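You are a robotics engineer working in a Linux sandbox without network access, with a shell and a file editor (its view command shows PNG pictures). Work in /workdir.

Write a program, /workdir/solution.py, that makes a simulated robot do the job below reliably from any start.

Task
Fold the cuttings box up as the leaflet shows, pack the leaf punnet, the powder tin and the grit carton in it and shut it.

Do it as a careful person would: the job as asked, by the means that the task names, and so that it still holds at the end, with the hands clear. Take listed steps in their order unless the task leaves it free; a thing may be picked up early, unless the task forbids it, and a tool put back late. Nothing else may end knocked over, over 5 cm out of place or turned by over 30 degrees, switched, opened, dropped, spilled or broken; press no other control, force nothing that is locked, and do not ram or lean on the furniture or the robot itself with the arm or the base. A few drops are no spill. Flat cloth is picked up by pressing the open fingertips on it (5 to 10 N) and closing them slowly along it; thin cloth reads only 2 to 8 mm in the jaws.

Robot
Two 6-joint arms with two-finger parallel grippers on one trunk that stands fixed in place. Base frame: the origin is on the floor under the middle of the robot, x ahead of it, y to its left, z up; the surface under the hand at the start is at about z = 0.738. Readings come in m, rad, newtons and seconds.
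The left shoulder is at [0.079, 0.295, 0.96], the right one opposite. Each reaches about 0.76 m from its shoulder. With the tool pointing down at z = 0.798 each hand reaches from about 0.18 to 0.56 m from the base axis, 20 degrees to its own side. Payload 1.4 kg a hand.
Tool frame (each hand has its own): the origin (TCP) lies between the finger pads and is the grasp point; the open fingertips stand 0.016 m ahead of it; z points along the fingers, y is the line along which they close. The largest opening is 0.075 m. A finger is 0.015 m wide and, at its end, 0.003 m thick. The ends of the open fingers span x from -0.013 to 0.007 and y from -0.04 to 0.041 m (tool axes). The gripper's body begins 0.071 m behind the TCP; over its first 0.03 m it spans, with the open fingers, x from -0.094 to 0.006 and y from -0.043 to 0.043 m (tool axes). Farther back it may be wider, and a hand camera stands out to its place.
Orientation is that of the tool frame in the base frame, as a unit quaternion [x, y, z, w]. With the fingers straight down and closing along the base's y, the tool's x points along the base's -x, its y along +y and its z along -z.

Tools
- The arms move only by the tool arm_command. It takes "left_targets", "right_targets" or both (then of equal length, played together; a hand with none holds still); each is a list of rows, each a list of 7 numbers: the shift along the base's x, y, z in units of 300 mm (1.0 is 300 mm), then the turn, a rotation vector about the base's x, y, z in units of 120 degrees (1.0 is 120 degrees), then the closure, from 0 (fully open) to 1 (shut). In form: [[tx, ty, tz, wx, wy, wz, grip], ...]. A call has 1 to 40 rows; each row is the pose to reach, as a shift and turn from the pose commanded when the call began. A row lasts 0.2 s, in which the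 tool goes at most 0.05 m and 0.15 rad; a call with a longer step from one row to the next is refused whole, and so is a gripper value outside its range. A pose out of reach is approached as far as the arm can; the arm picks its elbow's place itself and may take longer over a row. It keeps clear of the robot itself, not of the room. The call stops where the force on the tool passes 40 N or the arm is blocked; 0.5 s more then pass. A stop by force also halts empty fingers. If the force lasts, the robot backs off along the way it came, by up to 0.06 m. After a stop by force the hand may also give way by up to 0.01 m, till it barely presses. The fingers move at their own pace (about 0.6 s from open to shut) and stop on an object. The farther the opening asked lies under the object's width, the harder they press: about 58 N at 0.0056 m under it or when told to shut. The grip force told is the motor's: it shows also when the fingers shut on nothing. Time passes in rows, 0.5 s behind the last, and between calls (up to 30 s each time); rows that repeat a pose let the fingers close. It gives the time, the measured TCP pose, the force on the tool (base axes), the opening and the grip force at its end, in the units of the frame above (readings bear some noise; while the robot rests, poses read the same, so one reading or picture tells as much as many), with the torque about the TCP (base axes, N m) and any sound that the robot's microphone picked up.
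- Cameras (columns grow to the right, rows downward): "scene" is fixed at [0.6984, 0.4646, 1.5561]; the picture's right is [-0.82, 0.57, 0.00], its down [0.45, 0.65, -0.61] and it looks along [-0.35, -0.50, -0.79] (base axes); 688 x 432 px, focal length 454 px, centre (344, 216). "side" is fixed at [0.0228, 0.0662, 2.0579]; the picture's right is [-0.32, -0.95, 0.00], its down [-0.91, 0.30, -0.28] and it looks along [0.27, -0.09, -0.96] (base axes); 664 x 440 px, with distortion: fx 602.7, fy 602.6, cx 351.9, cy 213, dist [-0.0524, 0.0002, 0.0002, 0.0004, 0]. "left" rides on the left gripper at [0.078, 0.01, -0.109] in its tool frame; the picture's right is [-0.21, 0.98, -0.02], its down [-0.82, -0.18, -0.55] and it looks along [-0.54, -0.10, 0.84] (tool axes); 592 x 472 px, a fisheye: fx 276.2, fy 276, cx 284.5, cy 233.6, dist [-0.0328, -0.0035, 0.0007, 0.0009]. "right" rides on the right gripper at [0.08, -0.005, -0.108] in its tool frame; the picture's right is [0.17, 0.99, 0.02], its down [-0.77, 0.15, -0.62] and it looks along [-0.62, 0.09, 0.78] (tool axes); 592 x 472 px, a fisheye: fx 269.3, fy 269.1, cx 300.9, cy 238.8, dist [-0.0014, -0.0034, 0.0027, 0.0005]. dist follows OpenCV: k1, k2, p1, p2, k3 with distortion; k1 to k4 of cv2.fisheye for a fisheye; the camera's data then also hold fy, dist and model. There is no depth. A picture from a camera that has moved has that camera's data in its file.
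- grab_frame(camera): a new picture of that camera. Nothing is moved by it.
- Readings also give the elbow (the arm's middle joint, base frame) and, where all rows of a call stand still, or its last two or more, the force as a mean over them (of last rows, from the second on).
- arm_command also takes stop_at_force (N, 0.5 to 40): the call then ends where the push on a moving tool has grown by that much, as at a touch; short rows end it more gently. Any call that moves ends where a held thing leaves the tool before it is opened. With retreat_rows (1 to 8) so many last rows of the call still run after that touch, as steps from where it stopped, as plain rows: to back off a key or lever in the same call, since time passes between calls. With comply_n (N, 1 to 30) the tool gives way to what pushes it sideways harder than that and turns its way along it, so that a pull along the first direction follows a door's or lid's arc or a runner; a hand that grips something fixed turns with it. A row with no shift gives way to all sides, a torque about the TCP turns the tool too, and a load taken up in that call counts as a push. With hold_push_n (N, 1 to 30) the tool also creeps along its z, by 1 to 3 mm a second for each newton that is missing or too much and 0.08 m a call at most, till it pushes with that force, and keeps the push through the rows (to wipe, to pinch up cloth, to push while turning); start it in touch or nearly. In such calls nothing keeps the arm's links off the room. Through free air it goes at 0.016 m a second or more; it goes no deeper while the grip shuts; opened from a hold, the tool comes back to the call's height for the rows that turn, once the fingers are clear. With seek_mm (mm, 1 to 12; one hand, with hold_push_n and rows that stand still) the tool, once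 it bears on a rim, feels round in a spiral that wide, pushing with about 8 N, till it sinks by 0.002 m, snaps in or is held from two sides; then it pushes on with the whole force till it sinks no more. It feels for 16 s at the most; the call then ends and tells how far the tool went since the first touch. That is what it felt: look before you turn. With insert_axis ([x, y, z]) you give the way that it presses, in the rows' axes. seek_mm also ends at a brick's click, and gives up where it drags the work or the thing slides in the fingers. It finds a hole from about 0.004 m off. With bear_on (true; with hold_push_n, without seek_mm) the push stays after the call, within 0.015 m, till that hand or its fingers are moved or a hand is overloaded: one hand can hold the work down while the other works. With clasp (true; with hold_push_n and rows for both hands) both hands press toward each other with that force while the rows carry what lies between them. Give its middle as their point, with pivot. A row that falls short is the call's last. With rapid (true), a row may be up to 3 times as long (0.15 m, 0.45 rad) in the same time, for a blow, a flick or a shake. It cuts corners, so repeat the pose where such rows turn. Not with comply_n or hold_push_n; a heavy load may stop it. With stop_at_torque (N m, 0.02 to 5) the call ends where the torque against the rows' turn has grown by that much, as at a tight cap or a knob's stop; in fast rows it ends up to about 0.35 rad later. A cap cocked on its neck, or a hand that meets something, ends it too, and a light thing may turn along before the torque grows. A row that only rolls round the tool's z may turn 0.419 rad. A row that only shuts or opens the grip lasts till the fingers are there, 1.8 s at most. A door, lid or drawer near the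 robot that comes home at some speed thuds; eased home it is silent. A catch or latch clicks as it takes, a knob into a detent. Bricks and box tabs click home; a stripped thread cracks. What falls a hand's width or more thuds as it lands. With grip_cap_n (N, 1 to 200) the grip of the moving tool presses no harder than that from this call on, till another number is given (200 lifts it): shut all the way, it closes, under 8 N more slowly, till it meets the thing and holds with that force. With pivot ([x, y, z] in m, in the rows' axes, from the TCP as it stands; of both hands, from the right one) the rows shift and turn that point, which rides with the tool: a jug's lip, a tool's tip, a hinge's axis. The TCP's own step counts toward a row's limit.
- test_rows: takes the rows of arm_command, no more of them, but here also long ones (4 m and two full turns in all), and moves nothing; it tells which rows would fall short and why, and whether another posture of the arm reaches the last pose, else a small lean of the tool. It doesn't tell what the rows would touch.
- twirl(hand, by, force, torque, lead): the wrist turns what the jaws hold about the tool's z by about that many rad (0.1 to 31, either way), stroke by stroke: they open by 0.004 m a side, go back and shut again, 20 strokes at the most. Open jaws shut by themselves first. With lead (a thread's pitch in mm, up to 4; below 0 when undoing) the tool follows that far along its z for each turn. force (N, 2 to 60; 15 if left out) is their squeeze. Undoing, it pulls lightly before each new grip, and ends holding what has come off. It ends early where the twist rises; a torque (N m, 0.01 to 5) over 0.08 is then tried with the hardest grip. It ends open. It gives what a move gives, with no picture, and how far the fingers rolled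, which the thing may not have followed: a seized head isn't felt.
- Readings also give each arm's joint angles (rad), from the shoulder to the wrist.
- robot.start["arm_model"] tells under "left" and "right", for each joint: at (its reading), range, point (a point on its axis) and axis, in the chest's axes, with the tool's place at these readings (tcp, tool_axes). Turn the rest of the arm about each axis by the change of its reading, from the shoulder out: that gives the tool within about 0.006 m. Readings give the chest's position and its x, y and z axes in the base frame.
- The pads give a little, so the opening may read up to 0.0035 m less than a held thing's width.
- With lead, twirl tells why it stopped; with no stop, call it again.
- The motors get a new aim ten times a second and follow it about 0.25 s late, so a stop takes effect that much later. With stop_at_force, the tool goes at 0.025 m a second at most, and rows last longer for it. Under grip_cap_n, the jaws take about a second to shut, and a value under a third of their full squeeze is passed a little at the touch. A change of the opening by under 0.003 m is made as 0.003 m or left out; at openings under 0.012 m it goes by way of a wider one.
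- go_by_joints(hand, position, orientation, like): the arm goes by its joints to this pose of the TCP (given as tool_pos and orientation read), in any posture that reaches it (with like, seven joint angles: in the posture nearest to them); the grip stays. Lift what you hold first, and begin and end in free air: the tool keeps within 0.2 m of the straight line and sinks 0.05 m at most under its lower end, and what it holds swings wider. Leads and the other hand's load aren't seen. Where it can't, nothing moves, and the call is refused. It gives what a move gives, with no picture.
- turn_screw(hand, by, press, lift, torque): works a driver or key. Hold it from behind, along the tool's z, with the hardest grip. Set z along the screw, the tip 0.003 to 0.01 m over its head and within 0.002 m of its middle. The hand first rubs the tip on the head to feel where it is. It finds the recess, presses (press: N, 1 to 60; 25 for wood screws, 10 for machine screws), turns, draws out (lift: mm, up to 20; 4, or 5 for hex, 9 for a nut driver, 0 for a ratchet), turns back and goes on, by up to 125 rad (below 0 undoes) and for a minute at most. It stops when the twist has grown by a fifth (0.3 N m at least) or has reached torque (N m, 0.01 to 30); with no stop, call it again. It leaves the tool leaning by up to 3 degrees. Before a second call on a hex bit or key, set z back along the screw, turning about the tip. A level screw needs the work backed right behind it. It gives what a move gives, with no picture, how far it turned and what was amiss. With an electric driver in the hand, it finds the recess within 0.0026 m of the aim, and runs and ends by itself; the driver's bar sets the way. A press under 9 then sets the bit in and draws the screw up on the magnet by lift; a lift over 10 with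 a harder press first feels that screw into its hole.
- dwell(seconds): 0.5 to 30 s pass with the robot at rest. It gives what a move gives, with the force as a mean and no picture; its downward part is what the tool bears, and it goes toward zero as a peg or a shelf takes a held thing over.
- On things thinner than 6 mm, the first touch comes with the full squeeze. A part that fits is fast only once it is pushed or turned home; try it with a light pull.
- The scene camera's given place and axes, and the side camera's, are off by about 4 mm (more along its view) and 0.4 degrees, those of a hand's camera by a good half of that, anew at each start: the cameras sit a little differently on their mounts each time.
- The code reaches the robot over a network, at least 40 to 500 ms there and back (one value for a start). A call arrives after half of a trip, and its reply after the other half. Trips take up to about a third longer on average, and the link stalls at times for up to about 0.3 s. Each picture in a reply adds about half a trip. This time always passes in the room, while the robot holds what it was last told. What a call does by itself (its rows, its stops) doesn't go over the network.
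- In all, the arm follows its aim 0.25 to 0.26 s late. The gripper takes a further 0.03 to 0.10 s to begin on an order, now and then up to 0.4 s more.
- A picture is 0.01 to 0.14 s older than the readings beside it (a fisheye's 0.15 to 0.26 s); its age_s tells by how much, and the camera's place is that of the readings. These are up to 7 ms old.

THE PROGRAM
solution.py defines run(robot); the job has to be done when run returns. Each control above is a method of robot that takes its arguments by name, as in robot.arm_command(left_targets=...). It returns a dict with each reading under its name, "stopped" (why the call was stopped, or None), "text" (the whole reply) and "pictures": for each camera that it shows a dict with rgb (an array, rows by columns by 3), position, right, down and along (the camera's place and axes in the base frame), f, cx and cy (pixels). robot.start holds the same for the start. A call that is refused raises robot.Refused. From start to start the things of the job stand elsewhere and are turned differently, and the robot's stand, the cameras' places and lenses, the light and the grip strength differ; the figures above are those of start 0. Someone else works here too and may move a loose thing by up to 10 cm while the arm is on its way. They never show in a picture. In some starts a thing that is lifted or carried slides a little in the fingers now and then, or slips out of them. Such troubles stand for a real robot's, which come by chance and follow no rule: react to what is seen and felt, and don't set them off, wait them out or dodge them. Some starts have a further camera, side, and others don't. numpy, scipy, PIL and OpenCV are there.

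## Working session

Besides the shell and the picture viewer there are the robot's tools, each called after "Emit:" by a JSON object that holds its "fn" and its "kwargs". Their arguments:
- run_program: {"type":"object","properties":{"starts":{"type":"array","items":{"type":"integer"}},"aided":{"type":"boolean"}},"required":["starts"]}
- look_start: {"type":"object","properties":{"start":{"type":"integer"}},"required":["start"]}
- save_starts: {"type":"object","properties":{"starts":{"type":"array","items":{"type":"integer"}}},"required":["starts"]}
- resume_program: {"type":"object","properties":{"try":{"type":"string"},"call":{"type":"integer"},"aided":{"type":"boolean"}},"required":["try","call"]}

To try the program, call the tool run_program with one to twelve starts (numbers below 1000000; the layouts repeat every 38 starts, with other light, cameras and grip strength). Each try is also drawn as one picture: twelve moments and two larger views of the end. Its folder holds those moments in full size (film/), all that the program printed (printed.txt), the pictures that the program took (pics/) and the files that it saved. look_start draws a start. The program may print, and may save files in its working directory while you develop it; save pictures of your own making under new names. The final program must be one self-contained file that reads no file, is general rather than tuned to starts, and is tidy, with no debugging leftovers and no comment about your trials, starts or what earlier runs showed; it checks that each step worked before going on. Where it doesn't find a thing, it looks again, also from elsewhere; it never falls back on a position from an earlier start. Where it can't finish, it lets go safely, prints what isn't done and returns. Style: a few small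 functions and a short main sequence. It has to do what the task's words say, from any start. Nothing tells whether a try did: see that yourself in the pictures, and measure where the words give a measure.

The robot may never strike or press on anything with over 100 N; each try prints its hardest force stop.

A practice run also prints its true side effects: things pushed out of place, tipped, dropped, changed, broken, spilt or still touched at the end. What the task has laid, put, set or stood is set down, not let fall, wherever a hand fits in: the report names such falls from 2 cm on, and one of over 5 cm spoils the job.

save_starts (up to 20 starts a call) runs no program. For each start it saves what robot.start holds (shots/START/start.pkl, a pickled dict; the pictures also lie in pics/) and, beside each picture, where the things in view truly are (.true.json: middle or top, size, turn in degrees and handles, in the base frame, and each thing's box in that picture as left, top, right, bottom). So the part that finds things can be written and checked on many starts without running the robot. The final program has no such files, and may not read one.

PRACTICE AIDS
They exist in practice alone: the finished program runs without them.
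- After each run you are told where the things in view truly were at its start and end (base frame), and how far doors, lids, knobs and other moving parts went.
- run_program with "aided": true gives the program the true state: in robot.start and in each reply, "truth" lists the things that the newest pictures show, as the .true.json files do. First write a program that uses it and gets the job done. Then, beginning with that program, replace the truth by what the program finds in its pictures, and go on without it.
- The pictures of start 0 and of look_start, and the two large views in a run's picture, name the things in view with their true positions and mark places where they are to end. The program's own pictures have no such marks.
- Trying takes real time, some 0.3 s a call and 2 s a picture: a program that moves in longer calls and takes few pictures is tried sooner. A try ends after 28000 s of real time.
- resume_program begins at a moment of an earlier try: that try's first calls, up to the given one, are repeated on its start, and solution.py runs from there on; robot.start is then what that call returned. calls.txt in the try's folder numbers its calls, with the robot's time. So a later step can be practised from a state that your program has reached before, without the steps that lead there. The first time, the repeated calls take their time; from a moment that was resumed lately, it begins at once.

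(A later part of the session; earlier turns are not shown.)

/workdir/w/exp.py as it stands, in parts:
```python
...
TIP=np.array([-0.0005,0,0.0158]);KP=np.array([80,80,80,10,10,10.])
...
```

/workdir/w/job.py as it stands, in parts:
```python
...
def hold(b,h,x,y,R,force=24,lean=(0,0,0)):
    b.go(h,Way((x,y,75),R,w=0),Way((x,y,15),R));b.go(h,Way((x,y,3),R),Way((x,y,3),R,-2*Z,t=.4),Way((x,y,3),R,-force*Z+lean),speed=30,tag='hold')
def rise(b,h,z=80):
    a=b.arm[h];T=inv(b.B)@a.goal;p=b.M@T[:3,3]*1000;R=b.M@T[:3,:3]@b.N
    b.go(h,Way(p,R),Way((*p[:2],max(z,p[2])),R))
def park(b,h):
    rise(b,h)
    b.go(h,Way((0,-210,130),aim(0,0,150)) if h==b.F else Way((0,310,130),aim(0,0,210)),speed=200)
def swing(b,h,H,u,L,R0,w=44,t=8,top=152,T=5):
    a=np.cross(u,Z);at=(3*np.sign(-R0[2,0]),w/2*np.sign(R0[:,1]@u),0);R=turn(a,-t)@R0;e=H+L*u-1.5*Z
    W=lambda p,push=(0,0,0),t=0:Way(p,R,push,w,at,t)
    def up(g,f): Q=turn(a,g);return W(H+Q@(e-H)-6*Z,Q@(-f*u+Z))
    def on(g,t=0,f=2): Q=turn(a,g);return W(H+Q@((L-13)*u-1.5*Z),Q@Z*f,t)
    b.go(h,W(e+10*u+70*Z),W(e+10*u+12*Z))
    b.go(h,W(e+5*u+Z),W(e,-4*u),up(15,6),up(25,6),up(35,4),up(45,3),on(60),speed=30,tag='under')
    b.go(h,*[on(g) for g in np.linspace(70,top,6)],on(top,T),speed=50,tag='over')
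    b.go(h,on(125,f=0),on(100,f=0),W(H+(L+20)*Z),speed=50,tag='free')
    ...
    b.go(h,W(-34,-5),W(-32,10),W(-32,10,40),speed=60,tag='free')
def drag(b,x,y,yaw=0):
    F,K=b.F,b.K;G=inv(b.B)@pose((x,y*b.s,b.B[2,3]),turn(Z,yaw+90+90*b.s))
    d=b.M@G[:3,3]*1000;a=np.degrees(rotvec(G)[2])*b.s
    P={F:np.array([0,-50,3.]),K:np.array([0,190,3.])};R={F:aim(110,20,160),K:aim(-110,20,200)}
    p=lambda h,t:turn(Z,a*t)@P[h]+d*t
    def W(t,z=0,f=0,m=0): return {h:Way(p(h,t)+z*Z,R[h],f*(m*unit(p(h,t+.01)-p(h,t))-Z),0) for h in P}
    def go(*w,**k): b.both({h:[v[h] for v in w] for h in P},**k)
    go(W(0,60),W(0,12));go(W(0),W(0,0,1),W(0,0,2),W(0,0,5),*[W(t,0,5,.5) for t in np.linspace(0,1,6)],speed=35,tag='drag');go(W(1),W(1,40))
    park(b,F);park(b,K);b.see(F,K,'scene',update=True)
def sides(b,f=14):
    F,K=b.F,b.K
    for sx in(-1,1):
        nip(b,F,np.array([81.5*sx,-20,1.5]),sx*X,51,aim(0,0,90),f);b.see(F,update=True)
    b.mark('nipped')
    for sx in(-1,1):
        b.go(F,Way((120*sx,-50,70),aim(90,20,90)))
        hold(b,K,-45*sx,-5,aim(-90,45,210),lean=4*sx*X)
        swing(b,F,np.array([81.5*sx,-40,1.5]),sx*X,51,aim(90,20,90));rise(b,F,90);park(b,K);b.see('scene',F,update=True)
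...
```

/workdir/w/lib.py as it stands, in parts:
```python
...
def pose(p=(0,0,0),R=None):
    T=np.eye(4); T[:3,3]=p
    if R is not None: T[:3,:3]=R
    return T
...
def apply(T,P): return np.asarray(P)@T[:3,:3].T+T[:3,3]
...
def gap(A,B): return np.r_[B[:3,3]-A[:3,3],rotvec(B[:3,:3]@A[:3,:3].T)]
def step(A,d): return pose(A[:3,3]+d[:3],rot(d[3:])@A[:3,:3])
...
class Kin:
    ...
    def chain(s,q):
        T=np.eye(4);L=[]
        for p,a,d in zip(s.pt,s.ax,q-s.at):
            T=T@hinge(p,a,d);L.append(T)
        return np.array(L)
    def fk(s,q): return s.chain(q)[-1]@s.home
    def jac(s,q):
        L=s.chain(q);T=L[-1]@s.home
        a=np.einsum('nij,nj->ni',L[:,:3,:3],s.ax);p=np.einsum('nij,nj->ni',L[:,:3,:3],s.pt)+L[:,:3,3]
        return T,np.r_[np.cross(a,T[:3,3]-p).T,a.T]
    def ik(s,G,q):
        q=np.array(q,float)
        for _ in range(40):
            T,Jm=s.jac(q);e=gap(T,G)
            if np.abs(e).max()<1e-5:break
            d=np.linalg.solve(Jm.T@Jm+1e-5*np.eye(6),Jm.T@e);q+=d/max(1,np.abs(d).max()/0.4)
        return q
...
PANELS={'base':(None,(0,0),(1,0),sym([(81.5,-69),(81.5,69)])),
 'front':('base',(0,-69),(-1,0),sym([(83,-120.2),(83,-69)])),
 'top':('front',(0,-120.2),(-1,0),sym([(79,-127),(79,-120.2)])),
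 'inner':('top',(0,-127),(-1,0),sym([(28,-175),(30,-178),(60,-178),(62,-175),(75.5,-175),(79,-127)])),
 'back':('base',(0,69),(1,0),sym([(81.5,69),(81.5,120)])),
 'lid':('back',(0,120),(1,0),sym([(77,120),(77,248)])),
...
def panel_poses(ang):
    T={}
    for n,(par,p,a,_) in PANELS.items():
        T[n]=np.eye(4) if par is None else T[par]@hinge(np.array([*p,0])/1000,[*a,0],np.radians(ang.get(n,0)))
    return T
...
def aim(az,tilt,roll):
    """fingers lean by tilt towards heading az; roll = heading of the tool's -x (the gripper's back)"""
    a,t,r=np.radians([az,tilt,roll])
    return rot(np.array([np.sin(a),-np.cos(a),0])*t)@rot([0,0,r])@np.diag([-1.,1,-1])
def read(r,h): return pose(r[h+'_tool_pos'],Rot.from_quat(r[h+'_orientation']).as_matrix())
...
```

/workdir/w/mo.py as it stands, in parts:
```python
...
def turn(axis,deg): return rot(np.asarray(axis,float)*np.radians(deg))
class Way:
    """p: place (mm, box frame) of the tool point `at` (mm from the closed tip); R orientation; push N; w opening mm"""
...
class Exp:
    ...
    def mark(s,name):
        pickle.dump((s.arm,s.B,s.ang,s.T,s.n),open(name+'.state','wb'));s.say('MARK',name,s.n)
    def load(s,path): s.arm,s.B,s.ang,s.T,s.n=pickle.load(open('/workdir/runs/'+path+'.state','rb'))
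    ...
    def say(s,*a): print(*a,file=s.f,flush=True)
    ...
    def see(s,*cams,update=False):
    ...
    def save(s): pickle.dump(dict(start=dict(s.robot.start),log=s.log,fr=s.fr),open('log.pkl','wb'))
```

```bash
cd /workdir && ./lg | sed -E 's/want \[[^]]*\] //; s/F \[[^]]*\] //' | grep -v -e box -e drag
```

```text
== runs/032_start23/log.txt
nip [-81.5 -30. 1.5] 14 6 18
12 press l is [-97.8 -27.8 0.1] w 62.6 
13 shut l is [-106.6 -26.5 0.7] w 19.9 
14 free l is [-81.2 -30. 72.3] w 57.4 
nip [ 81.5 -30. 1.5] 25 22 18
17 press l is [102.9 -30.5 -0.6] w 63.0 
18 shut l is [107.8 -31.4 -0.2] w 43.0 
19 free l is [ 78.7 -27.1 76. ] w 57.0 
nip [ 0. -120.2 1.5] 10 10 18
22 press l is [ 1.6 -141.9 -0.1] w 66.8 
23 shut l is [ 1.7 -147.4 0.5] w 39.2 
24 free l is [ -2.5 -117.6 76.1] w 61.2 
nip [-77. 200. 1.5] 20 14 18
30 press r is [-90.2 198.4 -0.1] w 54.6 
31 shut r is [-96.8 197.5 0.4] w 36.0 wingL=1
32 shut r is [-97.4 198.8 0.5] w 35.7 wingL=1
33 pry10 r is [-78.5 198. 1.8] w 35.3 wingL=13
34 pry22 r is [-71.5 199.8 -3. ] w 17.5 
35 pry34 r is [-64.5 198.7 -10.2] w 0.0 
36 free r is [-75.7 200.5 73.1] w 49.3 
nip [ 77. 200. 1.5] 14 10 18
39 press r is [ 94.1 201. 1.1] w 54.9 
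40 shut r is [ 98.8 200.7 1.5] w 32.5 wingR=1
41 free r is [ 78.1 199.6 74.6] w 48.6 
nip [ 0. 248. 1.5] 10 6 18
44 press r is [ 0.5 263.5 1.2] w 54.6 
45 shut r is [ 0.6 266.7 1.4] w 32.9 
46 free r is [ -2. 247.7 74.6] w 49.0 
== runs/032_start8/log.txt
nip [-81.5 -30. 1.5] 10 6 18
12 press r is [-98.1 -26.9 -0.8] w 62.7 
13 shut r is [-106. -26. 0.5] w 39.1 
14 free r is [-80.9 -29.8 71.4] w 56.8 
nip [ 81.5 -30. 1.5] 14 10 18
17 press r is [102.6 -30.1 -0.2] w 62.6 
18 shut r is [106.2 -31.2 0.5] w 43.3 
19 shut r is [107.3 -31.2 0.1] w 40.3 
20 free r is [ 80.5 -28.7 75.1] w 57.3 
nip [ 0. -120.2 1.5] 20 14 18
23 press r is [ 3.8 -142. -1.6] w 67.1 
24 shut r is [ 3.8 -148.9 -0.8] w 46.5 
25 free r is [ -0.9 -119.5 75.1] w 61.7 
nip [-77. 200. 1.5] 10 10 18
31 press l is [-89. 198.8 0.4] w 55.0 
32 shut l is [-97. 199.4 0.3] w 36.0 
33 shut l is [-97. 199.2 0.2] w 35.6 
34 pry10 l is [-71.3 199.2 -0.9] w 17.6 
35 pry22 l is [-64.3 199.6 -5.9] w 0.0 
36 pry34 l is [-64. 199.5 -10.6] w 0.0 
37 free l is [-76. 200.1 73.3] w 48.9 
nip [ 77. 200. 1.5] 25 22 18
40 press l is [ 95.1 200.7 -0.1] w 54.7 
41 shut l is [ 98.8 200.8 0. ] w 39.8 
42 shut l is [ 99.1 200.7 0.1] w 39.2 
43 pry10 l is [ 80.2 200.3 1.6] w 39.1 wingL=14
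44 pry22 l is [ 79.5 199.9 1.5] w 37.9 wingL=26
45 pry34 l is [ 78.3 199.3 0.7] w 37.7 wingL=38
46 free l is [ 77. 200.3 71.9] w 48.7 wingL=14
nip [ 0. 248. 1.5] 14 6 18
49 press l is [ 0.8 263.6 0.7] w 54.6 wingL=14
50 shut l is [ 0.3 267.1 1.3] w 32.3 wingL=14
51 free l is [ -2.4 246.9 75.7] w 49.1 wingL=14
```

```bash
cd /workdir && cat > solution.py <<'EOF'
import sys;sys.path.insert(0,'/workdir/w')
from job import *
def nip(b,h,H,u,L,R0,d,k,g0,f,P=24):
    b.say('nip',H,'d',d,'k',k,g0,'f',f)
    a=np.cross(u,Z);sg=np.sign(R0[:,1]@u);p=H-d*u+1.5*Z;w=L+d+4
    W=lambda z,g,w,push=0,t=0,cmd=None,k=0:Way(p+z*Z+turn(a,g)@u*w*k,turn(a,g)@R0,-push*Z,w if cmd is None else cmd,(0,-sg*w*(.5-k),0),t)
    b.go(h,W(70,g0,w),W(12,g0,w))
    b.go(h,W(0,g0,w),W(0,g0,w,2,.4,k=k),W(0,g0,w,P,k=k),speed=30,tag='press',grip_cap_n=f)
    b.go(h,W(0,g0,w-4,P,.6,0,k=k),tag='shut')
    w=L+d
    for g in (16,16,16,32):
        b.go(h,W(0,g,w,P,0,0),spin=30,tag='pry%d'%g)
        if b.arm[h].width<L-8: break
    b.go(h,W(0,g,w,3,.4,w+6),W(0,g,w+6),W(30,g,w+6),W(70,0,w+6),tag='free')
def run(robot):
    b=Exp(robot);F,K=b.F,b.K
    V=[(2,.5,-4,10),(12,.5,-4,10),(2,.2,-3,10),(7,.5,-4,10),(7,.5,-4,7),(7,.7,-4,8)]
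    if '23' in os.getcwd()[-3:]: V=V[::-1]
    V=iter(V)
    drag(b,.39,.045);b.mark('drag')
    for sx in(-1,1):
        nip(b,F,np.array([81.5*sx,-30,1.5]),sx*X,51,aim(90,0,90),*next(V));b.see(F,update=True);b.ang={}
    nip(b,F,np.array([0,-127,1.5]),-Y,48.6,aim(0,0,180),*next(V));b.see(F,K,update=True)
    park(b,F)
    for sx in(-1,1):
        nip(b,K,np.array([77*sx,200,1.5]),sx*X,43,aim(0,0,270),*next(V));b.see(K,update=True)
    nip(b,K,np.array([0,248,1.5]),Y,43,aim(0,0,180),*next(V))
    b.save()
EOF
```

```text
(no output)
```

Emit:
{"fn": "run_program", "kwargs": {"starts": [8,23], "aided": true}}

```text
start 8: the program ran to its end; ended at 117 s after 60 calls; force stops 0; side effects: none; picture: runs/033_start8/film.png
truly, at the start (base frame, m): cuttings box middle [0.362, 0.004, 0.738], turned 9.0 degrees; leaf punnet middle [0.302, 0.389, 0.747], turned -18.0 degrees; cuttings box inside top [0.362, 0.005, 0.739], turned 9.0 degrees; powder tin middle [0.399, -0.397, 0.747], turned -16.0 degrees; grit carton middle [0.509, 0.319, 0.746], turned 33.0 degrees; cuttings box left front ear middle [0.271, -0.107, 0.738], turned to -0.0 degrees (shut 90.0, open 0.0); cuttings box left side middle [0.256, -0.013, 0.738], turned to -0.0 degrees (shut 90.0, open 0.0); cuttings box front wall middle [0.377, -0.09, 0.738], turned to -0.0 degrees (shut 90.0, open 0.0); cuttings box lid middle [0.333, 0.186, 0.738], turned to 0.0 degrees (shut 90.0, open 0.0); cuttings box wall top middle [0.381, -0.118, 0.738], turned to -0.0 degrees (shut 90.0, open 0.0); cuttings box left lid wing middle [0.238, 0.174, 0.738], turned to 0.0 degrees (shut 90.0, open 0.0); cuttings box back wall middle [0.347, 0.097, 0.738], turned to -0.0 degrees (shut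 90.0, open 0.0); cuttings box left back ear middle [0.241, 0.08, 0.738], turned to 0.0 degrees (shut 90.0, open 0.0); cuttings box inner wall middle [0.386, -0.146, 0.738], turned to -0.0 degrees (shut 90.0, open 0.0); cuttings box lid flap middle [0.32, 0.27, 0.738], turned to 0.0 degrees (shut 90.0, open 0.0); cuttings box right lid wing middle [0.427, 0.204, 0.738], turned to 0.0 degrees (shut 90.0, open 0.0)
truly, at the end (base frame, m): cuttings box middle [0.37, -0.039, 0.738], turned 2.0 degrees; leaf punnet middle [0.302, 0.389, 0.747], turned -18.0 degrees; cuttings box inside top [0.37, -0.038, 0.739], turned 2.0 degrees; powder tin middle [0.399, -0.397, 0.747], turned -16.0 degrees; grit carton middle [0.509, 0.319, 0.746], turned 33.0 degrees; cuttings box lid flap middle [0.359, 0.23, 0.738], turned to 0.1 degrees (shut 90.0, open 0.0); cuttings box lid middle [0.362, 0.145, 0.738], turned to 0.0 degrees (shut 90.0, open 0.0); cuttings box left lid wing middle [0.267, 0.144, 0.743], turned to 14.6 degrees (shut 90.0, open 0.0); cuttings box right lid wing middle [0.458, 0.152, 0.741], turned to 9.7 degrees (shut 90.0, open 0.0); cuttings box inner wall middle [0.376, -0.191, 0.742], turned to 8.8 degrees (shut 90.0, open 0.0); cuttings box wall top middle [0.375, -0.163, 0.738], turned to -0.1 degrees (shut 90.0, open 0.0); cuttings box front wall middle [0.374, -0.134, 0.738], turned to -0.0 degrees (shut 90.0, open 0.0); cuttings box back wall middle [0.366, 0.055, 0.738], turned to 0.0 degrees (shut 90.0, open 0.0); cuttings box left front ear middle [0.268, -0.139, 0.743], turned to 0.0 degrees (shut 90.0, open 0.0); cuttings box right front ear middle [0.481, -0.13, 0.738], turned to 0.4 degrees (shut 90.0, open 0.0); cuttings box left back ear middle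 [0.26, 0.05, 0.743], turned to 0.0 degrees (shut 90.0, open 0.0)
truly, parts that move: cuttings box left front ear turns from 90 (shut) to 0 (open) degrees: -0 at the start, -0 to -0 on the way, 0 at the end; cuttings box left side turns from 90 (shut) to 0 (open) degrees: -0 at the start, -0 to 22 on the way, 11.1 at the end; cuttings box front wall turns from 90 (shut) to 0 (open) degrees: -0 at the start, -0.1 to 0.1 on the way, -0 at the end; cuttings box lid turns from 90 (shut) to 0 (open) degrees: 0 at the start, 0 to 0 on the way, 0 at the end; cuttings box wall top turns from 90 (shut) to 0 (open) degrees: -0 at the start, -0.1 to 6.7 on the way, -0.1 at the end; cuttings box left lid wing turns from 90 (shut) to 0 (open) degrees: 0 at the start, 0 to 37.1 on the way, 14.6 at the end; cuttings box back wall turns from 90 (shut) to 0 (open) degrees: -0 at the start, -0.1 to -0 on the way, 0 at the end; cuttings box left back ear turns from 90 (shut) to 0 (open) degrees: 0 at the start, 0 to 0 on the way, 0 at the end

start 23: the program ran to its end; ended at 123 s after 63 calls; force stops 0; side effects: none; picture: runs/033_start23/film.png
truly, at the start (base frame, m): cuttings box middle [0.337, 0.042, 0.733], turned -179.0 degrees; leaf punnet middle [0.285, 0.298, 0.742], turned -20.0 degrees; cuttings box inside top [0.337, 0.04, 0.735], turned -179.0 degrees; powder tin middle [0.382, 0.264, 0.743], turned 85.0 degrees; grit carton middle [0.371, -0.407, 0.742], turned 44.0 degrees; cuttings box inner wall middle [0.334, 0.194, 0.733], turned to -0.0 degrees (shut 90.0, open 0.0); cuttings box wall top middle [0.335, 0.166, 0.733], turned to -0.0 degrees (shut 90.0, open 0.0); cuttings box front wall middle [0.335, 0.137, 0.733], turned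 to -0.0 degrees (shut 90.0, open 0.0); cuttings box right back ear middle [0.231, -0.054, 0.733], turned to 0.0 degrees (shut 90.0, open 0.0); cuttings box left front ear middle [0.442, 0.139, 0.733], turned to -0.0 degrees (shut 90.0, open 0.0); cuttings box right lid wing middle [0.244, -0.147, 0.733], turned to 0.0 degrees (shut 90.0, open 0.0); cuttings box right front ear middle [0.228, 0.135, 0.733], turned to -0.0 degrees (shut 90.0, open 0.0); cuttings box back wall middle [0.338, -0.053, 0.733], turned to -0.0 degrees (shut 90.0, open 0.0); cuttings box lid middle [0.34, -0.142, 0.733], turned to 0.0 degrees (shut 90.0, open 0.0); cuttings box right side middle [0.23, 0.04, 0.733], turned to -0.0 degrees (shut 90.0, open 0.0); cuttings box left side middle [0.444, 0.044, 0.733], turned to -0.0 degrees (shut 90.0, open 0.0)
truly, at the end (base frame, m): cuttings box middle [0.373, 0.046, 0.733], turned -178.0 degrees; leaf punnet middle [0.285, 0.298, 0.742], turned -20.0 degrees; cuttings box inside top [0.373, 0.044, 0.735], turned -178.0 degrees; powder tin middle [0.382, 0.264, 0.743], turned 85.0 degrees; grit carton middle [0.371, -0.407, 0.742], turned 44.0 degrees; cuttings box lid flap middle [0.38, -0.223, 0.738], turned to 13.3 degrees (shut 90.0, open 0.0); cuttings box lid middle [0.378, -0.138, 0.733], turned to -0.0 degrees (shut 90.0, open 0.0); cuttings box right lid wing middle [0.282, -0.144, 0.738], turned to 13.6 degrees (shut 90.0, open 0.0); cuttings box left lid wing middle [0.474, -0.139, 0.737], turned to 10.7 degrees (shut 90.0, open 0.0); cuttings box inner wall middle [0.369, 0.198, 0.737], turned to 9.7 degrees (shut 90.0, open 0.0); cuttings box wall top middle [0.37, 0.169, 0.733], turned to -0.1 degrees (shut 90.0, open 0.0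); cuttings box front wall middle [0.37, 0.141, 0.733], turned to 0.0 degrees (shut 90.0, open 0.0); cuttings box back wall middle [0.375, -0.049, 0.733], turned to 0.0 degrees (shut 90.0, open 0.0); cuttings box left front ear middle [0.477, 0.144, 0.737], turned to 0.0 degrees (shut 90.0, open 0.0); cuttings box right front ear middle [0.263, 0.138, 0.734], turned to 0.0 degrees (shut 90.0, open 0.0); cuttings box right back ear middle [0.268, -0.051, 0.734], turned to 0.0 degrees (shut 90.0, open 0.0)
truly, parts that move: cuttings box inner wall turns from 90 (shut) to 0 (open) degrees: -0 at the start, -0.2 to 31 on the way, 9.7 at the end; cuttings box wall top turns from 90 (shut) to 0 (open) degrees: -0 at the start, -0.1 to 4.9 on the way, -0.1 at the end; cuttings box front wall turns from 90 (shut) to 0 (open) degrees: -0 at the start, -0.1 to 0.1 on the way, 0 at the end; cuttings box right back ear turns from 90 (shut) to 0 (open) degrees: 0 at the start, 0 to 0 on the way, 0 at the end; cuttings box left front ear turns from 90 (shut) to 0 (open) degrees: -0 at the start, -0 to -0 on the way, 0 at the end; cuttings box right lid wing turns from 90 (shut) to 0 (open) degrees: 0 at the start, 0 to 35.7 on the way, 13.6 at the end; cuttings box right front ear turns from 90 (shut) to 0 (open) degrees: -0 at the start, -0 to -0 on the way, 0 at the end; cuttings box back wall turns from 90 (shut) to 0 (open) degrees: -0 at the start, -0 to -0 on the way, 0 at the end
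```

```bash
cd /workdir && ./lg | sed -E 's/want \[[^]]*\] //; s/F \[[^]]*\] //' | grep -v -e box -e drag
```

```text
== runs/033_start23/log.txt
nip [-81.5 -30. 1.5] d 7 k 0.7 -4 f 8
12 press l is [-114.7 -27.6 -4.2] w 61.6 
13 shut l is [-115.2 -26.4 -4.5] w 51.8 
14 pry16 l is [-72.7 -27.6 -2.1] w 51.1 sideL=20
15 pry16 l is [-72.7 -27.7 -2.2] w 51.1 sideL=20
16 pry16 l is [-72.7 -27.7 -2.2] w 51.1 sideL=20
17 pry32 l is [-63.5 -29.4 -10.6] w 23.1 sideL=7
18 free l is [-74.6 -30.4 71.6] w 64.4 sideL=8
nip [ 81.5 -30. 1.5] d 7 k 0.5 -4 f 7
21 press l is [111.2 -32.3 -1.5] w 60.9 sideL=8
22 shut l is [108.4 -32. -1. ] w 54.2 sideL=8
23 pry16 l is [ 72.7 -31.1 -2.1] w 39.5 sideR=2 sideL=8
24 free l is [ 75. -30.2 73.4] w 64.0 sideR=2 sideL=8
nip [ 0. -127. 1.5] d 7 k 0.5 -4 f 10
27 press l is [ 2.6 -151.6 -1.8] w 60.5 sideR=2 sideL=8
28 shut l is [ 2.9 -150.9 -1.8] w 54.6 sideR=2 sideL=8
29 pry16 l is [ 2.6 -122.1 -0.6] w 47.9 inner=15 top=5 sideR=2 sideL=8
30 pry16 l is [ 2.4 -122.3 -0.5] w 47.9 inner=15 top=5 sideR=2 sideL=8
31 pry16 l is [ 2.4 -122.3 -0.5] w 47.9 inner=15 top=5 sideR=2 sideL=8
32 pry32 l is [ 2.3 -120.7 -2.1] w 47.3 inner=31 top=5 sideR=2 sideL=8
33 free l is [ 1.9 -120.2 73.7] w 61.2 inner=10 sideR=2 sideL=8
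nip [-77. 200. 1.5] d 2 k 0.2 -3 f 10
39 press r is [-83.4 198.8 -0.9] w 48.6 inner=10 sideR=2 sideL=8
40 shut r is [-83.1 197.5 -0.2] w 45.1 inner=10 sideR=2 sideL=8
41 pry16 r is [-70.9 198.9 0.1] w 44.4 inner=10 sideR=2 sideL=8 wingL=21
42 pry16 r is [-70.9 199. 0. ] w 44.4 inner=10 sideR=2 sideL=8 wingL=21
43 pry16 r is [-70.9 199. 0. ] w 44.4 inner=10 sideR=2 sideL=8 wingL=21
44 pry32 r is [-68.9 200.7 -1.8] w 38.8 inner=10 sideR=2 sideL=8 wingL=35
45 free r is [-76. 202.1 74.6] w 50.8 inner=10 sideR=2 sideL=8 wingL=11
nip [ 77. 200. 1.5] d 12 k 0.5 -4 f 10
48 press r is [ 97.3 200.7 0.4] w 58.4 inner=10 sideR=2 sideL=8 wingL=11
49 shut r is [ 97.2 201.1 0.1] w 49.0 inner=10 sideR=2 sideL=8 wingL=11
50 pry16 r is [ 68.3 200.4 0.3] w 45.5 inner=10 sideR=2 sideL=8 wingR=22 wingL=11
51 pry16 r is [ 68.2 200.3 0.2] w 45.5 inner=10 sideR=2 sideL=8 wingR=22 wingL=11
52 pry16 r is [ 68.2 200.3 0.2] w 45.5 inner=10 sideR=2 sideL=8 wingR=22 wingL=11
53 pry32 r is [ 68.8 199.1 -2.5] w 39.5 inner=10 sideR=2 sideL=8 wingR=36 wingL=11
54 free r is [ 65.6 199.8 72.7] w 61.2 inner=10 sideR=2 sideL=8 wingR=14 wingL=11
nip [ 0. 248. 1.5] d 2 k 0.5 -4 f 10
57 press r is [ 2.8 273. -0.4] w 48.6 inner=10 sideR=2 sideL=8 wingR=14 wingL=11
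58 shut r is [ 2.6 270.6 -0. ] w 42.7 inner=10 sideR=2 sideL=8 wingR=14 wingL=11
59 pry16 r is [ 2.4 246.4 1. ] w 42.0 inner=10 flap=20 sideR=2 sideL=8 wingR=14 wingL=11
60 pry16 r is [ 2.4 246.4 1. ] w 42.0 inner=10 flap=20 sideR=2 sideL=8 wingR=14 wingL=11
61 pry16 r is [ 2.4 246.4 1. ] w 42.0 inner=10 flap=20 sideR=2 sideL=8 wingR=14 wingL=11
62 pry32 r is [ 2.2 245.1 0.1] w 39.2 inner=10 flap=36 sideR=2 sideL=8 wingR=14 wingL=11
63 free r is [ 0.8 245.8 72.7] w 51.1 inner=10 flap=13 sideR=2 sideL=8 wingR=14 wingL=11
== runs/033_start8/log.txt
nip [-81.5 -30. 1.5] d 2 k 0.5 -4 f 10
12 press r is [-103.8 -24.8 -3.2] w 56.6 
13 shut r is [-114.3 -24.5 -3.8] w 32.1 
14 pry16 r is [-76.6 -24.8 -9.5] w 3.4 
15 free r is [-78.2 -32.1 69.5] w 59.4 
nip [ 81.5 -30. 1.5] d 12 k 0.5 -4 f 10
18 press r is [107.2 -30.5 -2.1] w 67.1 
19 shut r is [106.7 -30.8 -1.6] w 55.9 
20 pry16 r is [ 73.9 -30.5 -1.8] w 54.0 sideL=22
21 pry16 r is [ 74. -30.3 -1.7] w 54.0 sideL=22
22 pry16 r is [ 74. -30.3 -1.7] w 54.0 sideL=22
23 pry32 r is [ 66. -29.4 -8.8] w 33.0 sideL=11
24 free r is [ 70.1 -30.1 73.1] w 69.2 sideL=11
nip [ 0. -127. 1.5] d 2 k 0.2 -3 f 10
27 press r is [ 1.8 -137.1 -2.6] w 56.0 sideL=11
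28 shut r is [ 1.6 -135.5 -2.2] w 51.5 sideL=11
29 pry16 r is [ 0.6 -123.5 -0.9] w 51.0 inner=12 top=7 sideL=11
30 pry16 r is [ 0.6 -124.3 -1. ] w 48.9 inner=14 top=6 sideL=11
31 pry16 r is [ 0.6 -124.4 -1. ] w 48.9 inner=14 top=6 sideL=11
32 pry32 r is [ 0.4 -122.6 -1.5] w 48.2 inner=29 top=6 sideL=11
33 free r is [ 1. -125.7 73. ] w 56.1 inner=9 sideL=11
nip [-77. 200. 1.5] d 7 k 0.5 -4 f 10
39 press l is [-93.7 199.5 -1.1] w 53.8 inner=9 sideL=11
40 shut l is [-96.3 198.6 -1.3] w 46.3 inner=9 sideL=11
41 pry16 l is [-70.4 199.3 -0.6] w 43.0 inner=9 sideL=11 wingR=21
42 pry16 l is [-70.4 199.3 -0.6] w 43.0 inner=9 sideL=11 wingR=21
43 pry16 l is [-70.4 199.3 -0.6] w 43.0 inner=9 sideL=11 wingR=21
44 pry32 l is [-61.2 201.2 -7.5] w 25.6 inner=9 sideL=11 wingR=10
45 free l is [-70.1 201. 73.4] w 55.7 inner=9 sideL=11 wingR=10
nip [ 77. 200. 1.5] d 7 k 0.5 -4 f 7
48 press l is [100.7 201.9 -0.5] w 55.3 inner=9 sideL=11 wingR=10
49 shut l is [ 99.4 201.7 -0.5] w 47.9 inner=9 sideL=11 wingR=10
50 pry16 l is [ 73.1 201.1 0.5] w 44.9 inner=9 sideL=11 wingL=22 wingR=10
51 pry16 l is [ 73.1 200.9 0.6] w 44.9 inner=9 sideL=11 wingL=22 wingR=10
52 pry16 l is [ 73.1 200.9 0.6] w 44.9 inner=9 sideL=11 wingL=22 wingR=10
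53 pry32 l is [ 73. 200.6 -1.8] w 40.9 inner=9 sideL=11 wingL=37 wingR=10
54 free l is [ 70.8 200.1 72.1] w 55.9 inner=9 sideL=11 wingL=15 wingR=10
nip [ 0. 248. 1.5] d 7 k 0.7 -4 f 8
57 press l is [ 1. 279.7 -1.1] w 54.7 inner=9 sideL=11 wingL=15 wingR=10
58 shut l is [ 1.4 279. -1.1] w 49.8 inner=9 sideL=11 wingL=15 wingR=10
59 pry16 l is [ 0.8 236.2 -1. ] w 33.0 inner=9 sideL=11 wingL=15 wingR=10
60 free l is [ 1.4 241.7 72.5] w 56.1 inner=9 sideL=11 wingL=15 wingR=10
```

```bash
cd /workdir
ls runs/031_start8/film
```

```text
00_0s.png
01_14s.png
02_23s.png
03_29s.png
04_40s.png
05_51s.png
06_68s.png
07_83s.png
08_93s.png
09_101s.png
10_116s.png
11_120s.png
```

View /workdir/runs/031_start8/film.png

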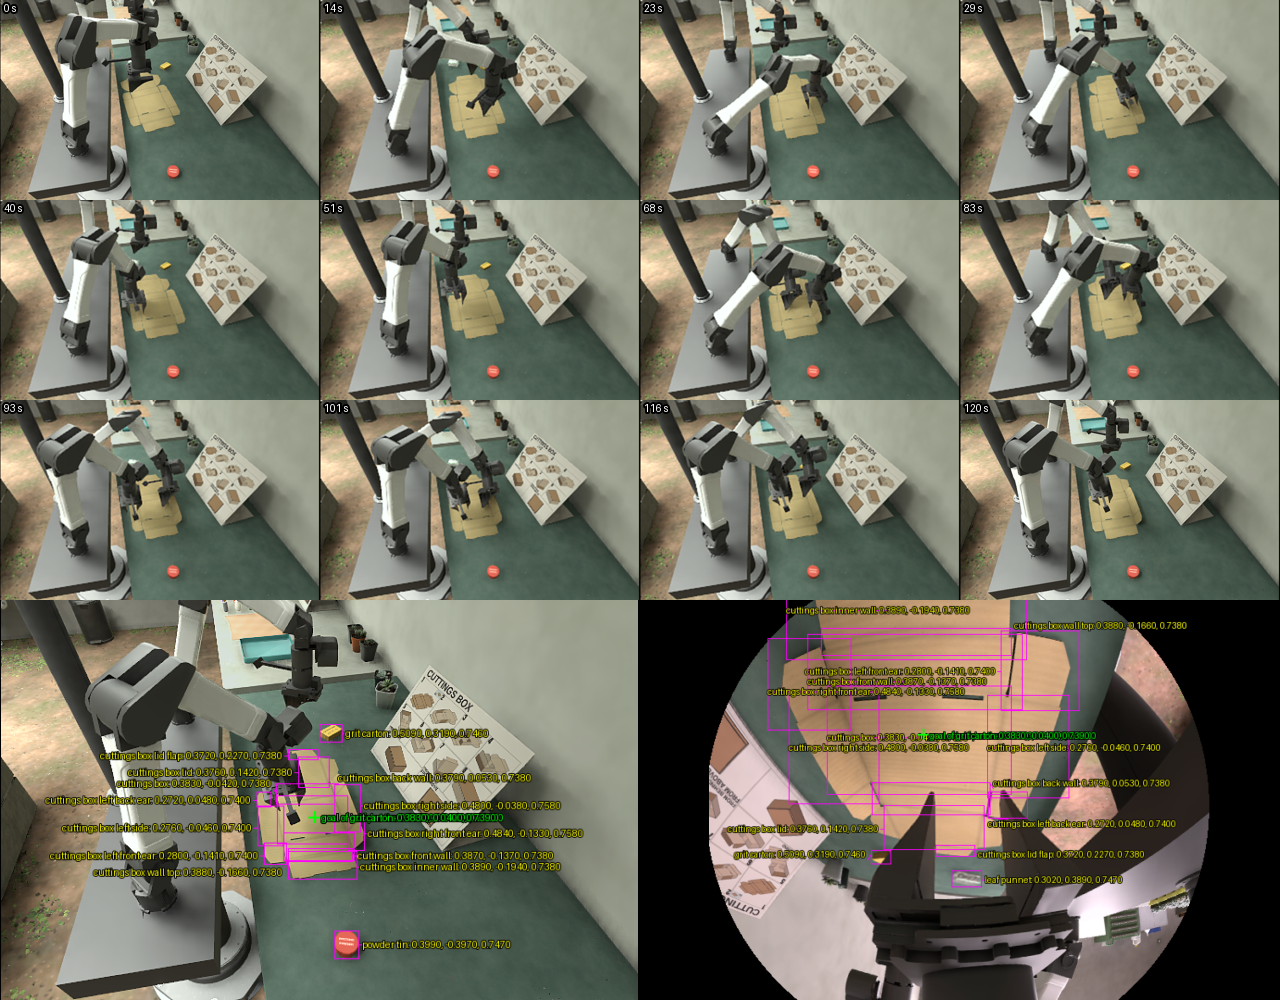

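```bash
cd /workdir && cat > w/dry.py <<'EOF'
"""dry run: steps through the scripted goals, reports clearances and joint margins"""
from mo import *
from scipy.spatial import cKDTree
from functools import lru_cache
def box_pts(x,y,z,d=8):
    g=[np.linspace(a,b,2+int((b-a)/d)) for a,b in(x,y,z)];P=np.stack(np.meshgrid(*g,indexing='ij'),-1);m=np.ones(P.shape[:3],bool);m[1:-1,1:-1,1:-1]=0
    return P[m]
@lru_cache(None)
def hand_pts(w):
    P=[]
    for s in(-1,1):
        for h in np.arange(0,88,5.):
            x0=max(-7-h*.84,-85);t=min(2.3+h*.27,22)
            for x in np.linspace(x0,6,2+int((6-x0)/7)):
                for y in(w/2,w/2+t): P.append((x,s*y,-h))
    f=np.array(P);b=box_pts((-94,6),(-43,43),(-117,-87))
    a=np.linspace(0,2*np.pi,24,endpoint=False)
    m=np.array([(-44+34*np.cos(t),34*np.sin(t),z) for t in a for z in np.arange(-117,-215,-8)])
    c=box_pts((66,96),(-20,20),(-142,-112));r=np.array([(x,0,-135) for x in range(-10,70,6)])
    return np.r_[f,b,m,c,r]/1000
def card_pts(ang):
    T=panel_poses(ang);P=[];N=[]
    for n,(_,_,_,poly) in PANELS.items():
        poly=np.array(poly,np.float32);lo,hi=poly.min(0),poly.max(0)
        g=[(x,y,0) for x in np.linspace(lo[0],hi[0],2+int((hi[0]-lo[0])/3)) for y in np.linspace(lo[1],hi[1],2+int((hi[1]-lo[1])/3)) if cv2.pointPolygonTest(poly,(float(x),float(y)),True)>-.1]
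        P.append(apply(T[n],np.array(g)/1000)+[0,0,.0015]);N+=[n]*len(g)
    return np.concatenate(P),np.array(N)
class Dry(Exp):
    def __init__(s,start=23,at=(.378,.045),yaw=0):
        class R: pass
        r=R();r.start=load(start)[0];super().__init__(r,start)
        s.B=pose((at[0],at[1]*s.s,s.B[2,3]),turn(Z,yaw+90+90*s.s));s.shape()
        s.quiet=True
        s.go(s.F,Way((0,-210,130),aim(0,0,150)));s.go(s.K,Way((0,310,130),aim(0,0,210)));s.quiet=False
    def shape(s,**ang): s.ang.update(ang);P,s.names=card_pts(s.ang);s.tree=cKDTree(apply(s.B,P@s.M))
    def say(s,*a): print(*a)
    def see(s,*a,**k): pass
    def mark(s,*a): pass
    def wait(s,t): pass
    def cloud(s,h):
        a=s.arm[h];L=a.chain(a.qg);p=np.einsum('nij,nj->ni',L[:,:3,:3],a.pt)+L[:,:3,3]
        return apply(a.goal,hand_pts(round(a.w))),np.r_[np.linspace(p[2],p[3],20),np.linspace(p[3],p[4],5)]
    def both(s,paths,tag='',**k):
        out={h:dict(lim=(9,0),ik=0,z=9,x=9,card=(9,'')) for h in paths};dmin=9
        for ways in zip(*paths.values()):
            legs=[]
            for h,w in zip(paths,ways):
                w=Way(s.M@w.p,s.M@w.R@s.N,s.M@w.push,w.w,s.N@w.at,w.t);a=s.arm[h];A=a.goal@pose(w.at/1000);legs.append((a,w,A,gap(A,s.B@pose(w.p/1000,w.R))))
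            n=1+int(max(max(np.linalg.norm(d[:3])/.012,np.linalg.norm(d[3:])/.12) for *_,d in legs))
            for t in np.arange(1,n+1)/n:
                for a,w,A,d in legs:
                    if w.w is not None:a.w=w.w
                    a.width=a.w or 2*abs(w.at[1])
                    a.goal=step(A,d*t)@pose(-w.at/1000);a.qg=a.ik(a.goal@pose(-TIP),a.qg);o=out[a.h]
                    q=a.qg+a.jac(a.qg)[1][:3].T@(s.B[:3,:3]@w.push*t)/KP
                    m=np.minimum(q-a.range[:,0],a.range[:,1]-q);o['lim']=min(o['lim'],(m.min(),m.argmin()+1));o['ik']=max(o['ik'],np.abs(gap(a.fk(a.qg),a.goal@pose(-TIP))).max())
                    P,_=s.cloud(a.h);o['z']=min(o['z'],P[40:,2].min()-s.B[2,3]);lowp=P[P[:,2]<.90];o['x']=min(o['x'],lowp[:,0].min() if len(lowp) else 9)
                    far=np.linalg.norm(hand_pts(round(a.w))*1000-w.at,axis=1)>22
                    dd,i=s.tree.query(P[far]);j=dd.argmin()
                    if dd[j]<o['card'][0]: o['card']=(dd[j],s.names[i[j]]+str((hand_pts(round(a.w))[far][j]*1000).round().astype(int)))
                (A,a),(B,b)=s.cloud('left'),s.cloud('right');tA=cKDTree(A);tB=cKDTree(B)
                dmin=min(dmin,tA.query(B,distance_upper_bound=.06)[0].min(),tA.query(b)[0].min()-.038,tB.query(a)[0].min()-.038,np.linalg.norm(a[:,None]-b,axis=2).min()-.076)
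        if not s.quiet:
            for h,o in out.items():
                print(f"{tag:7s}{'F' if h==s.F else 'K'} arms {dmin*1000:4.0f}  j{o['lim'][1]} {np.degrees(o['lim'][0]):4.0f}  xmin {o['x']:.3f} card {o['card'][0]*1000:3.0f} {o['card'][1]}"+('  IK!' if o['ik']>1e-3 else ''))
        return dmin,out
EOF
cd w && cat > t.py <<'EOF'
from dry import *
from job import *
b=Dry();F,K=b.F,b.K
b.quiet=True
for sx in(-1,1):
  for lt in(20,30):
    for kt,kr in((45,210),(45,180),(45,150),(30,180),(30,150)):
        park(b,K)
        b.go(F,Way((120*sx,-50,70),aim(90,lt,90)))
        d,o=b.go(K,Way((-40*sx,5,75),aim(-90,kt,kr),w=0),Way((-40*sx,5,3),aim(-90,kt,kr),-24*Z))
        R=turn(Y,sx*10)@aim(90,lt,90)
        d2,o2=b.go(F,Way((118*sx,-40,0),R,w=44),Way((90*sx,-40,30),R),Way((60*sx,-40,40),R),Way((25*sx,-40,18),R))
        print(sx,lt,kt,kr,round(d2*1000),'K',o[K]['lim'][1],round(np.degrees(o[K]['lim'][0])),'F',o2[F]['lim'][1],round(np.degrees(o2[F]['lim'][0])),round(o2[F]['x'],3))
EOF
time python t.py
```

```text
-1 20 45 210 2 K 4 32 F 4 26 0.372
-1 20 45 180 36 K 4 32 F 4 26 0.372
-1 20 45 150 49 K 4 31 F 4 26 0.372
-1 20 30 180 8 K 4 32 F 4 26 0.372
-1 20 30 150 27 K 4 31 F 4 26 0.372
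-1 30 45 210 20 K 4 32 F 4 35 0.37
-1 30 45 180 51 K 4 32 F 4 35 0.37
-1 30 45 150 57 K 4 31 F 4 35 0.37
-1 30 30 180 30 K 4 32 F 4 35 0.37
-1 30 30 150 41 K 4 31 F 4 35 0.37
1 20 45 210 49 K 4 32 F 3 29 0.193
1 20 45 180 53 K 4 31 F 3 29 0.193
1 20 45 150 20 K 4 29 F 3 29 0.193
1 20 30 180 31 K 4 32 F 3 29 0.193
1 20 30 150 1 K 4 30 F 3 29 0.193
1 30 45 210 58 K 4 32 F 3 22 0.192
1 30 45 180 56 K 4 31 F 3 22 0.192
1 30 45 150 42 K 4 29 F 3 22 0.192
1 30 30 180 46 K 4 32 F 3 22 0.192
1 30 30 150 10 K 4 30 F 3 22 0.192
real	0m5.760s
user	0m5.787s
sys	0m0.076s
```

```bash
cd /workdir && python - <<'EOF'
s=open('w/job.py').read()
head=s[:s.index('def swing')];drag=s[s.index('def drag'):s.index('def sides')]
new='''def nip(b,h,H,u,L,R0,f=12,P=24,d=5,k=.25):
    a=np.cross(u,Z);sg=np.sign(R0[:,1]@u);p=H-d*u+1.5*Z;w=L+d+5
    W=lambda z,g,w,push=0,t=0,cmd=None,k=0:Way(p+z*Z+turn(a,g)@u*w*k,turn(a,g)@R0,-push*Z,w if cmd is None else cmd,(0,-sg*w*(.5-k),0),t)
    b.go(h,W(70,-3,w),W(12,-3,w))
    b.go(h,W(0,-3,w),W(0,-3,w,2,.4,k=k),W(0,-3,w,P,k=k),W(0,-3,w-5,P,1,0,k=k),speed=30,tag='shut',grip_cap_n=f)
    w=L+d
    b.go(h,W(0,12,w,P,0,0),W(0,12,w,P,1,0),spin=20,tag='nip1')
    b.go(h,W(0,20,w,P,0,0),W(0,20,w,P,3,0),spin=20,tag='nip2')
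    b.go(h,W(0,12,w,P,0,0),W(0,12,w,3,.4,w+8),W(0,12,w+8),W(30,12,w+8),W(70,0,w+8),tag='free')
def swing(b,h,H,u,L,R0,w=44,t=25,top=152,T=5):
    a=np.cross(u,Z);at=(3*np.sign(-R0[2,0].round(2)),w/2*np.sign(R0[:,1]@u),0);e=H+L*u-1.5*Z
    W=lambda p,push=(0,0,0),s=0,t=t:Way(p,turn(a,-t)@R0,push,w,at,s)
    def up(g,f): Q=turn(a,g);return W(H+Q@(e-H)-8*Z-4*u,Q@(-f*u+2*Z))
    def on(g,s=0,f=2): Q=turn(a,g);return W(H+Q@((L-12)*u-1.5*Z),Q@Z*f,s,np.interp(g,[60,130],[t,5]))
    b.go(h,W(e+10*u+70*Z),W(e+10*u+12*Z))
    b.go(h,W(e+6*u),W(e+6*u,-2*Z,.4),W(e-6*u,-2*Z),W(e-4*u,-5*u-Z),speed=30,tag='edge')
    b.go(h,up(20,5),up(30,4),up(42,2),on(60),speed=30,tag='under')
    b.go(h,*[on(g) for g in np.linspace(70,top,6)],on(top,T),speed=50,tag='over')
    b.go(h,on(125,f=0),on(100,f=0),on(78,f=0),W(H+(L+20)*Z+12*u),speed=50,tag='free')
def ear(b,h,sx,sy,R,w=38,d=36,T=4):
    H=np.array([81.5*sx,66*sy,33]);at=(0,-w/2*np.sign(R[0,1])*sx*-1,0)
    W=lambda x,y,z=0,t=0:Way(H+(x*sx,y*sy,z),R,w=w,at=at,t=t)
    def on(g,t=0,r=38): return W(-r*np.sin(np.radians(g)),r*np.cos(np.radians(g)),t=t)
    b.go(h,W(15,35,40),W(15,35))
    b.go(h,*[on(g) for g in np.linspace(0,140,7)],on(140,T),speed=50,tag='ear')
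    b.go(h,on(105),on(70),W(-36,13,40),speed=60,tag='free')
'''
tail='''def sides(b):
    F,K=b.F,b.K
    for sx in(-1,1):
        nip(b,F,np.array([81.5*sx,-20,1.5]),sx*X,51,aim(0,0,90));b.see(F,update=True)
    b.mark('nipped')
    for sx in(-1,1):
        b.go(F,Way((120*sx,-50,90),aim(90,25,90)))
        hold(b,K,-35*sx,5,aim(-90,45,180),lean=3*sx*X)
        swing(b,F,np.array([81.5*sx,-40,1.5]),sx*X,51,aim(90,25,90));rise(b,F,90);rise(b,K);b.see('scene',F,update=True)
def ears(b):
    F,K=b.F,b.K
    hold(b,K,0,30,aim(-90,35,180),18)
    for sx in(1,-1): ear(b,F,sx,-1,aim(90,15,90))
    park(b,K);b.see('scene',F,K,update=True)
    hold(b,F,0,-95,aim(90,30,180))
    for sx in(1,-1): ear(b,K,sx,1,aim(-90,15,270))
    park(b,F);park(b,K);b.see('scene',F,K,update=True)
'''
open('w/job.py','w').write(head+new+drag+tail)
EOF
cd w && cat > t.py <<'EOF'
from dry import *
from job import *
b=Dry();F,K=b.F,b.K
sides(b);b.shape(sideL=90,sideR=90,fearL=90,fearR=90,bearL=90,bearR=90);ears(b)
EOF
python t.py
```

```text
       F arms  164  j4    8  xmin 0.356 card  11 sideL[-7 30  0]
shut   F arms  165  j4   20  xmin 0.436 card   5 sideL[-7 30  0]
nip1   F arms  146  j4   33  xmin 0.414 card   3 sideL[-7  0  0]
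nip2   F arms  139  j4   54  xmin 0.390 card   9 sideL[-7 -2  0]
free   F arms  142  j4   15  xmin 0.401 card   7 sideL[-7 -2  0]
       F arms  137  j4   19  xmin 0.214 card  11 sideR[ -7 -30   0]
shut   F arms  169  j3   56  xmin 0.214 card   5 sideR[ -7 -30   0]
nip1   F arms  148  j4   54  xmin 0.234 card   3 sideR[-7  0  0]
nip2   F arms  143  j4   45  xmin 0.257 card   9 sideR[-7  2  0]
free   F arms  145  j4   40  xmin 0.215 card   7 sideR[-7  2  0]
       F arms  169  j4   36  xmin 0.227 card  72 sideR[  6 -32   0]
       K arms   58  j4   32  xmin 0.247 card  20 base[-20  -6 -15]
hold   K arms   95  j5   52  xmin 0.247 card   8 base[-20  -6 -15]
       F arms  101  j4  -24  xmin 0.462 card  28 sideL[  6 -22   0]  IK!
edge   F arms   94  j4  -22  xmin 0.462 card  16 sideL[  6 -22   0]  IK!
under  F arms   57  j4  -24  xmin 0.438 card  25 sideL[-13  28 -15]  IK!
over   F arms   47  j4    8  xmin 0.366 card  22 base[  6 -22   0]
free   F arms   48  j4   -3  xmin 0.373 card  29 base[  6 -22   0]
       F arms   90  j4   -5  xmin 0.429 card  69 sideL[ 6 24  0]
       K arms   49  j5   52  xmin 0.247 card   8 base[-20  -6 -15]
       F arms   38  j4    5  xmin 0.214 card  76 sideL[ 6 24  0]
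       K arms  125  j5   49  xmin 0.259 card  20 base[-20  -6 -15]
hold   K arms  156  j5   49  xmin 0.317 card   8 base[-20  -6 -15]
       F arms  161  j3   16  xmin 0.150 card  28 sideR[ 6 22  0]
edge   F arms  150  j3   16  xmin 0.148 card  16 sideR[ 6 22  0]
under  F arms  156  j3   19  xmin 0.166 card  25 sideR[-13 -28 -15]
over   F arms   52  j3   26  xmin 0.207 card  22 base[ 6 22  0]
free   F arms   58  j3   27  xmin 0.217 card  29 base[ 6 22  0]
       F arms  149  j3   27  xmin 0.217 card  69 sideR[  6 -24   0]
       K arms  137  j5   49  xmin 0.317 card   8 base[-20  -6 -15]
       K arms  129  j5   52  xmin 0.282 card   2 bearL[-41 -13 -40]
hold   K arms  135  j5   58  xmin 0.282 card   2 bearL[-41 -13 -40]
       F arms  136  j3   30  xmin 0.227 card  19 fearR[-24  19 -20]
ear    F arms   35  j3   43  xmin 0.265 card   1 fearR[  6 -27 -20]
free   F arms   43  j4   53  xmin 0.303 card   1 fearR[  6 -27 -20]
       F arms   99  j4   41  xmin 0.320 card  19 fearL[-24 -19 -20]
ear    F arms   35  j4   49  xmin 0.360 card   1 fearL[  6  27 -20]
free   F arms   43  j4   47  xmin 0.361 card   1 fearL[  6  27 -20]
       K arms   56  j5   58  xmin 0.282 card   2 bearL[-41 -13 -40]
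       K arms  108  j4   32  xmin 0.283 card  48 bearL[-20  -6 -15]
       F arms  260  j4   45  xmin 0.282 card  23 front[-20   6 -15]
hold   F arms  370  j5   59  xmin 0.282 card  11 front[-20   6 -15]
       K arms  186  j4   33  xmin 0.257 card  19 bearR[-24 -19 -20]
ear    K arms  127  j4   56  xmin 0.265 card   2 bearR[  6  27 -20]
free   K arms  135  j4   51  xmin 0.303 card   2 bearR[  6  27 -20]
       K arms  161  j4   37  xmin 0.320 card  19 bearL[-24  19 -20]
ear    K arms  111  j4   46  xmin 0.360 card   2 bearL[  6 -27 -20]
free   K arms  121  j4   44  xmin 0.361 card   2 bearL[  6 -27 -20]
       F arms  147  j4   53  xmin 0.282 card  11 front[-20   6 -15]
       F arms  145  j4   31  xmin 0.367 card  68 fearL[-20  -6 -15]
       K arms  149  j4   43  xmin 0.361 card  25 bearL[ -7 -21   0]
       K arms  160  j4   32  xmin 0.353 card  39 bearL[ -7 -21   0]
```

```bash
cd /workdir && python - <<'EOF'
s=open('w/job.py').read()
new='''def ear(b,h,sx,sy,R,w=38,d=36,T=4):
    "leading finger turns the ear, trailing finger ends outside the side wall and backs it"
    H=np.array([81.5*sx,66*sy,33]);at=(0,-w/2*np.sign(R[0,1])*sx,0)
    W=lambda x,y,z=0,t=0:Way(H+(x*sx,y*sy,z),R,w=w,at=at,t=t)
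    b.go(h,W(20,32,40),W(20,32))
    b.go(h,W(0,32),W(-18,27),speed=50,tag='ear1')
    b.go(h,W(-30,10),speed=50,tag='ear2')
    b.go(h,W(-34,-10),speed=50,tag='ear3')
    b.go(h,W(-35,-d),W(-35,-d,t=T),speed=50,tag='ear')
    b.go(h,W(-34,-5),W(-32,15),W(-32,15,40),speed=60,tag='free')
'''
s=s[:s.index('def ear(')]+new+s[s.index('def drag'):]
s=s.replace("51,aim(90,25,90));rise(b,F,90)","51,aim(90,25,90),t=5 if sx<0 else 15);rise(b,F,90)").replace("hold(b,K,0,30,aim(-90,35,180),18)","hold(b,K,10,30,aim(-90,35,180),18)")
open('w/job.py','w').write(s)
EOF
cat > solution.py <<'EOF'
import sys;sys.path.insert(0,'/workdir/w')
from job import *
def run(robot):
    b=Exp(robot);F,K=b.F,b.K
    drag(b,.38,.045);b.mark('drag')
    sides(b);b.mark('sides')
    ears(b);b.mark('ears')
    b.save()
EOF
cd w; python t.py | grep -E "IK|j4 +-"
```

```text
(no output)
```

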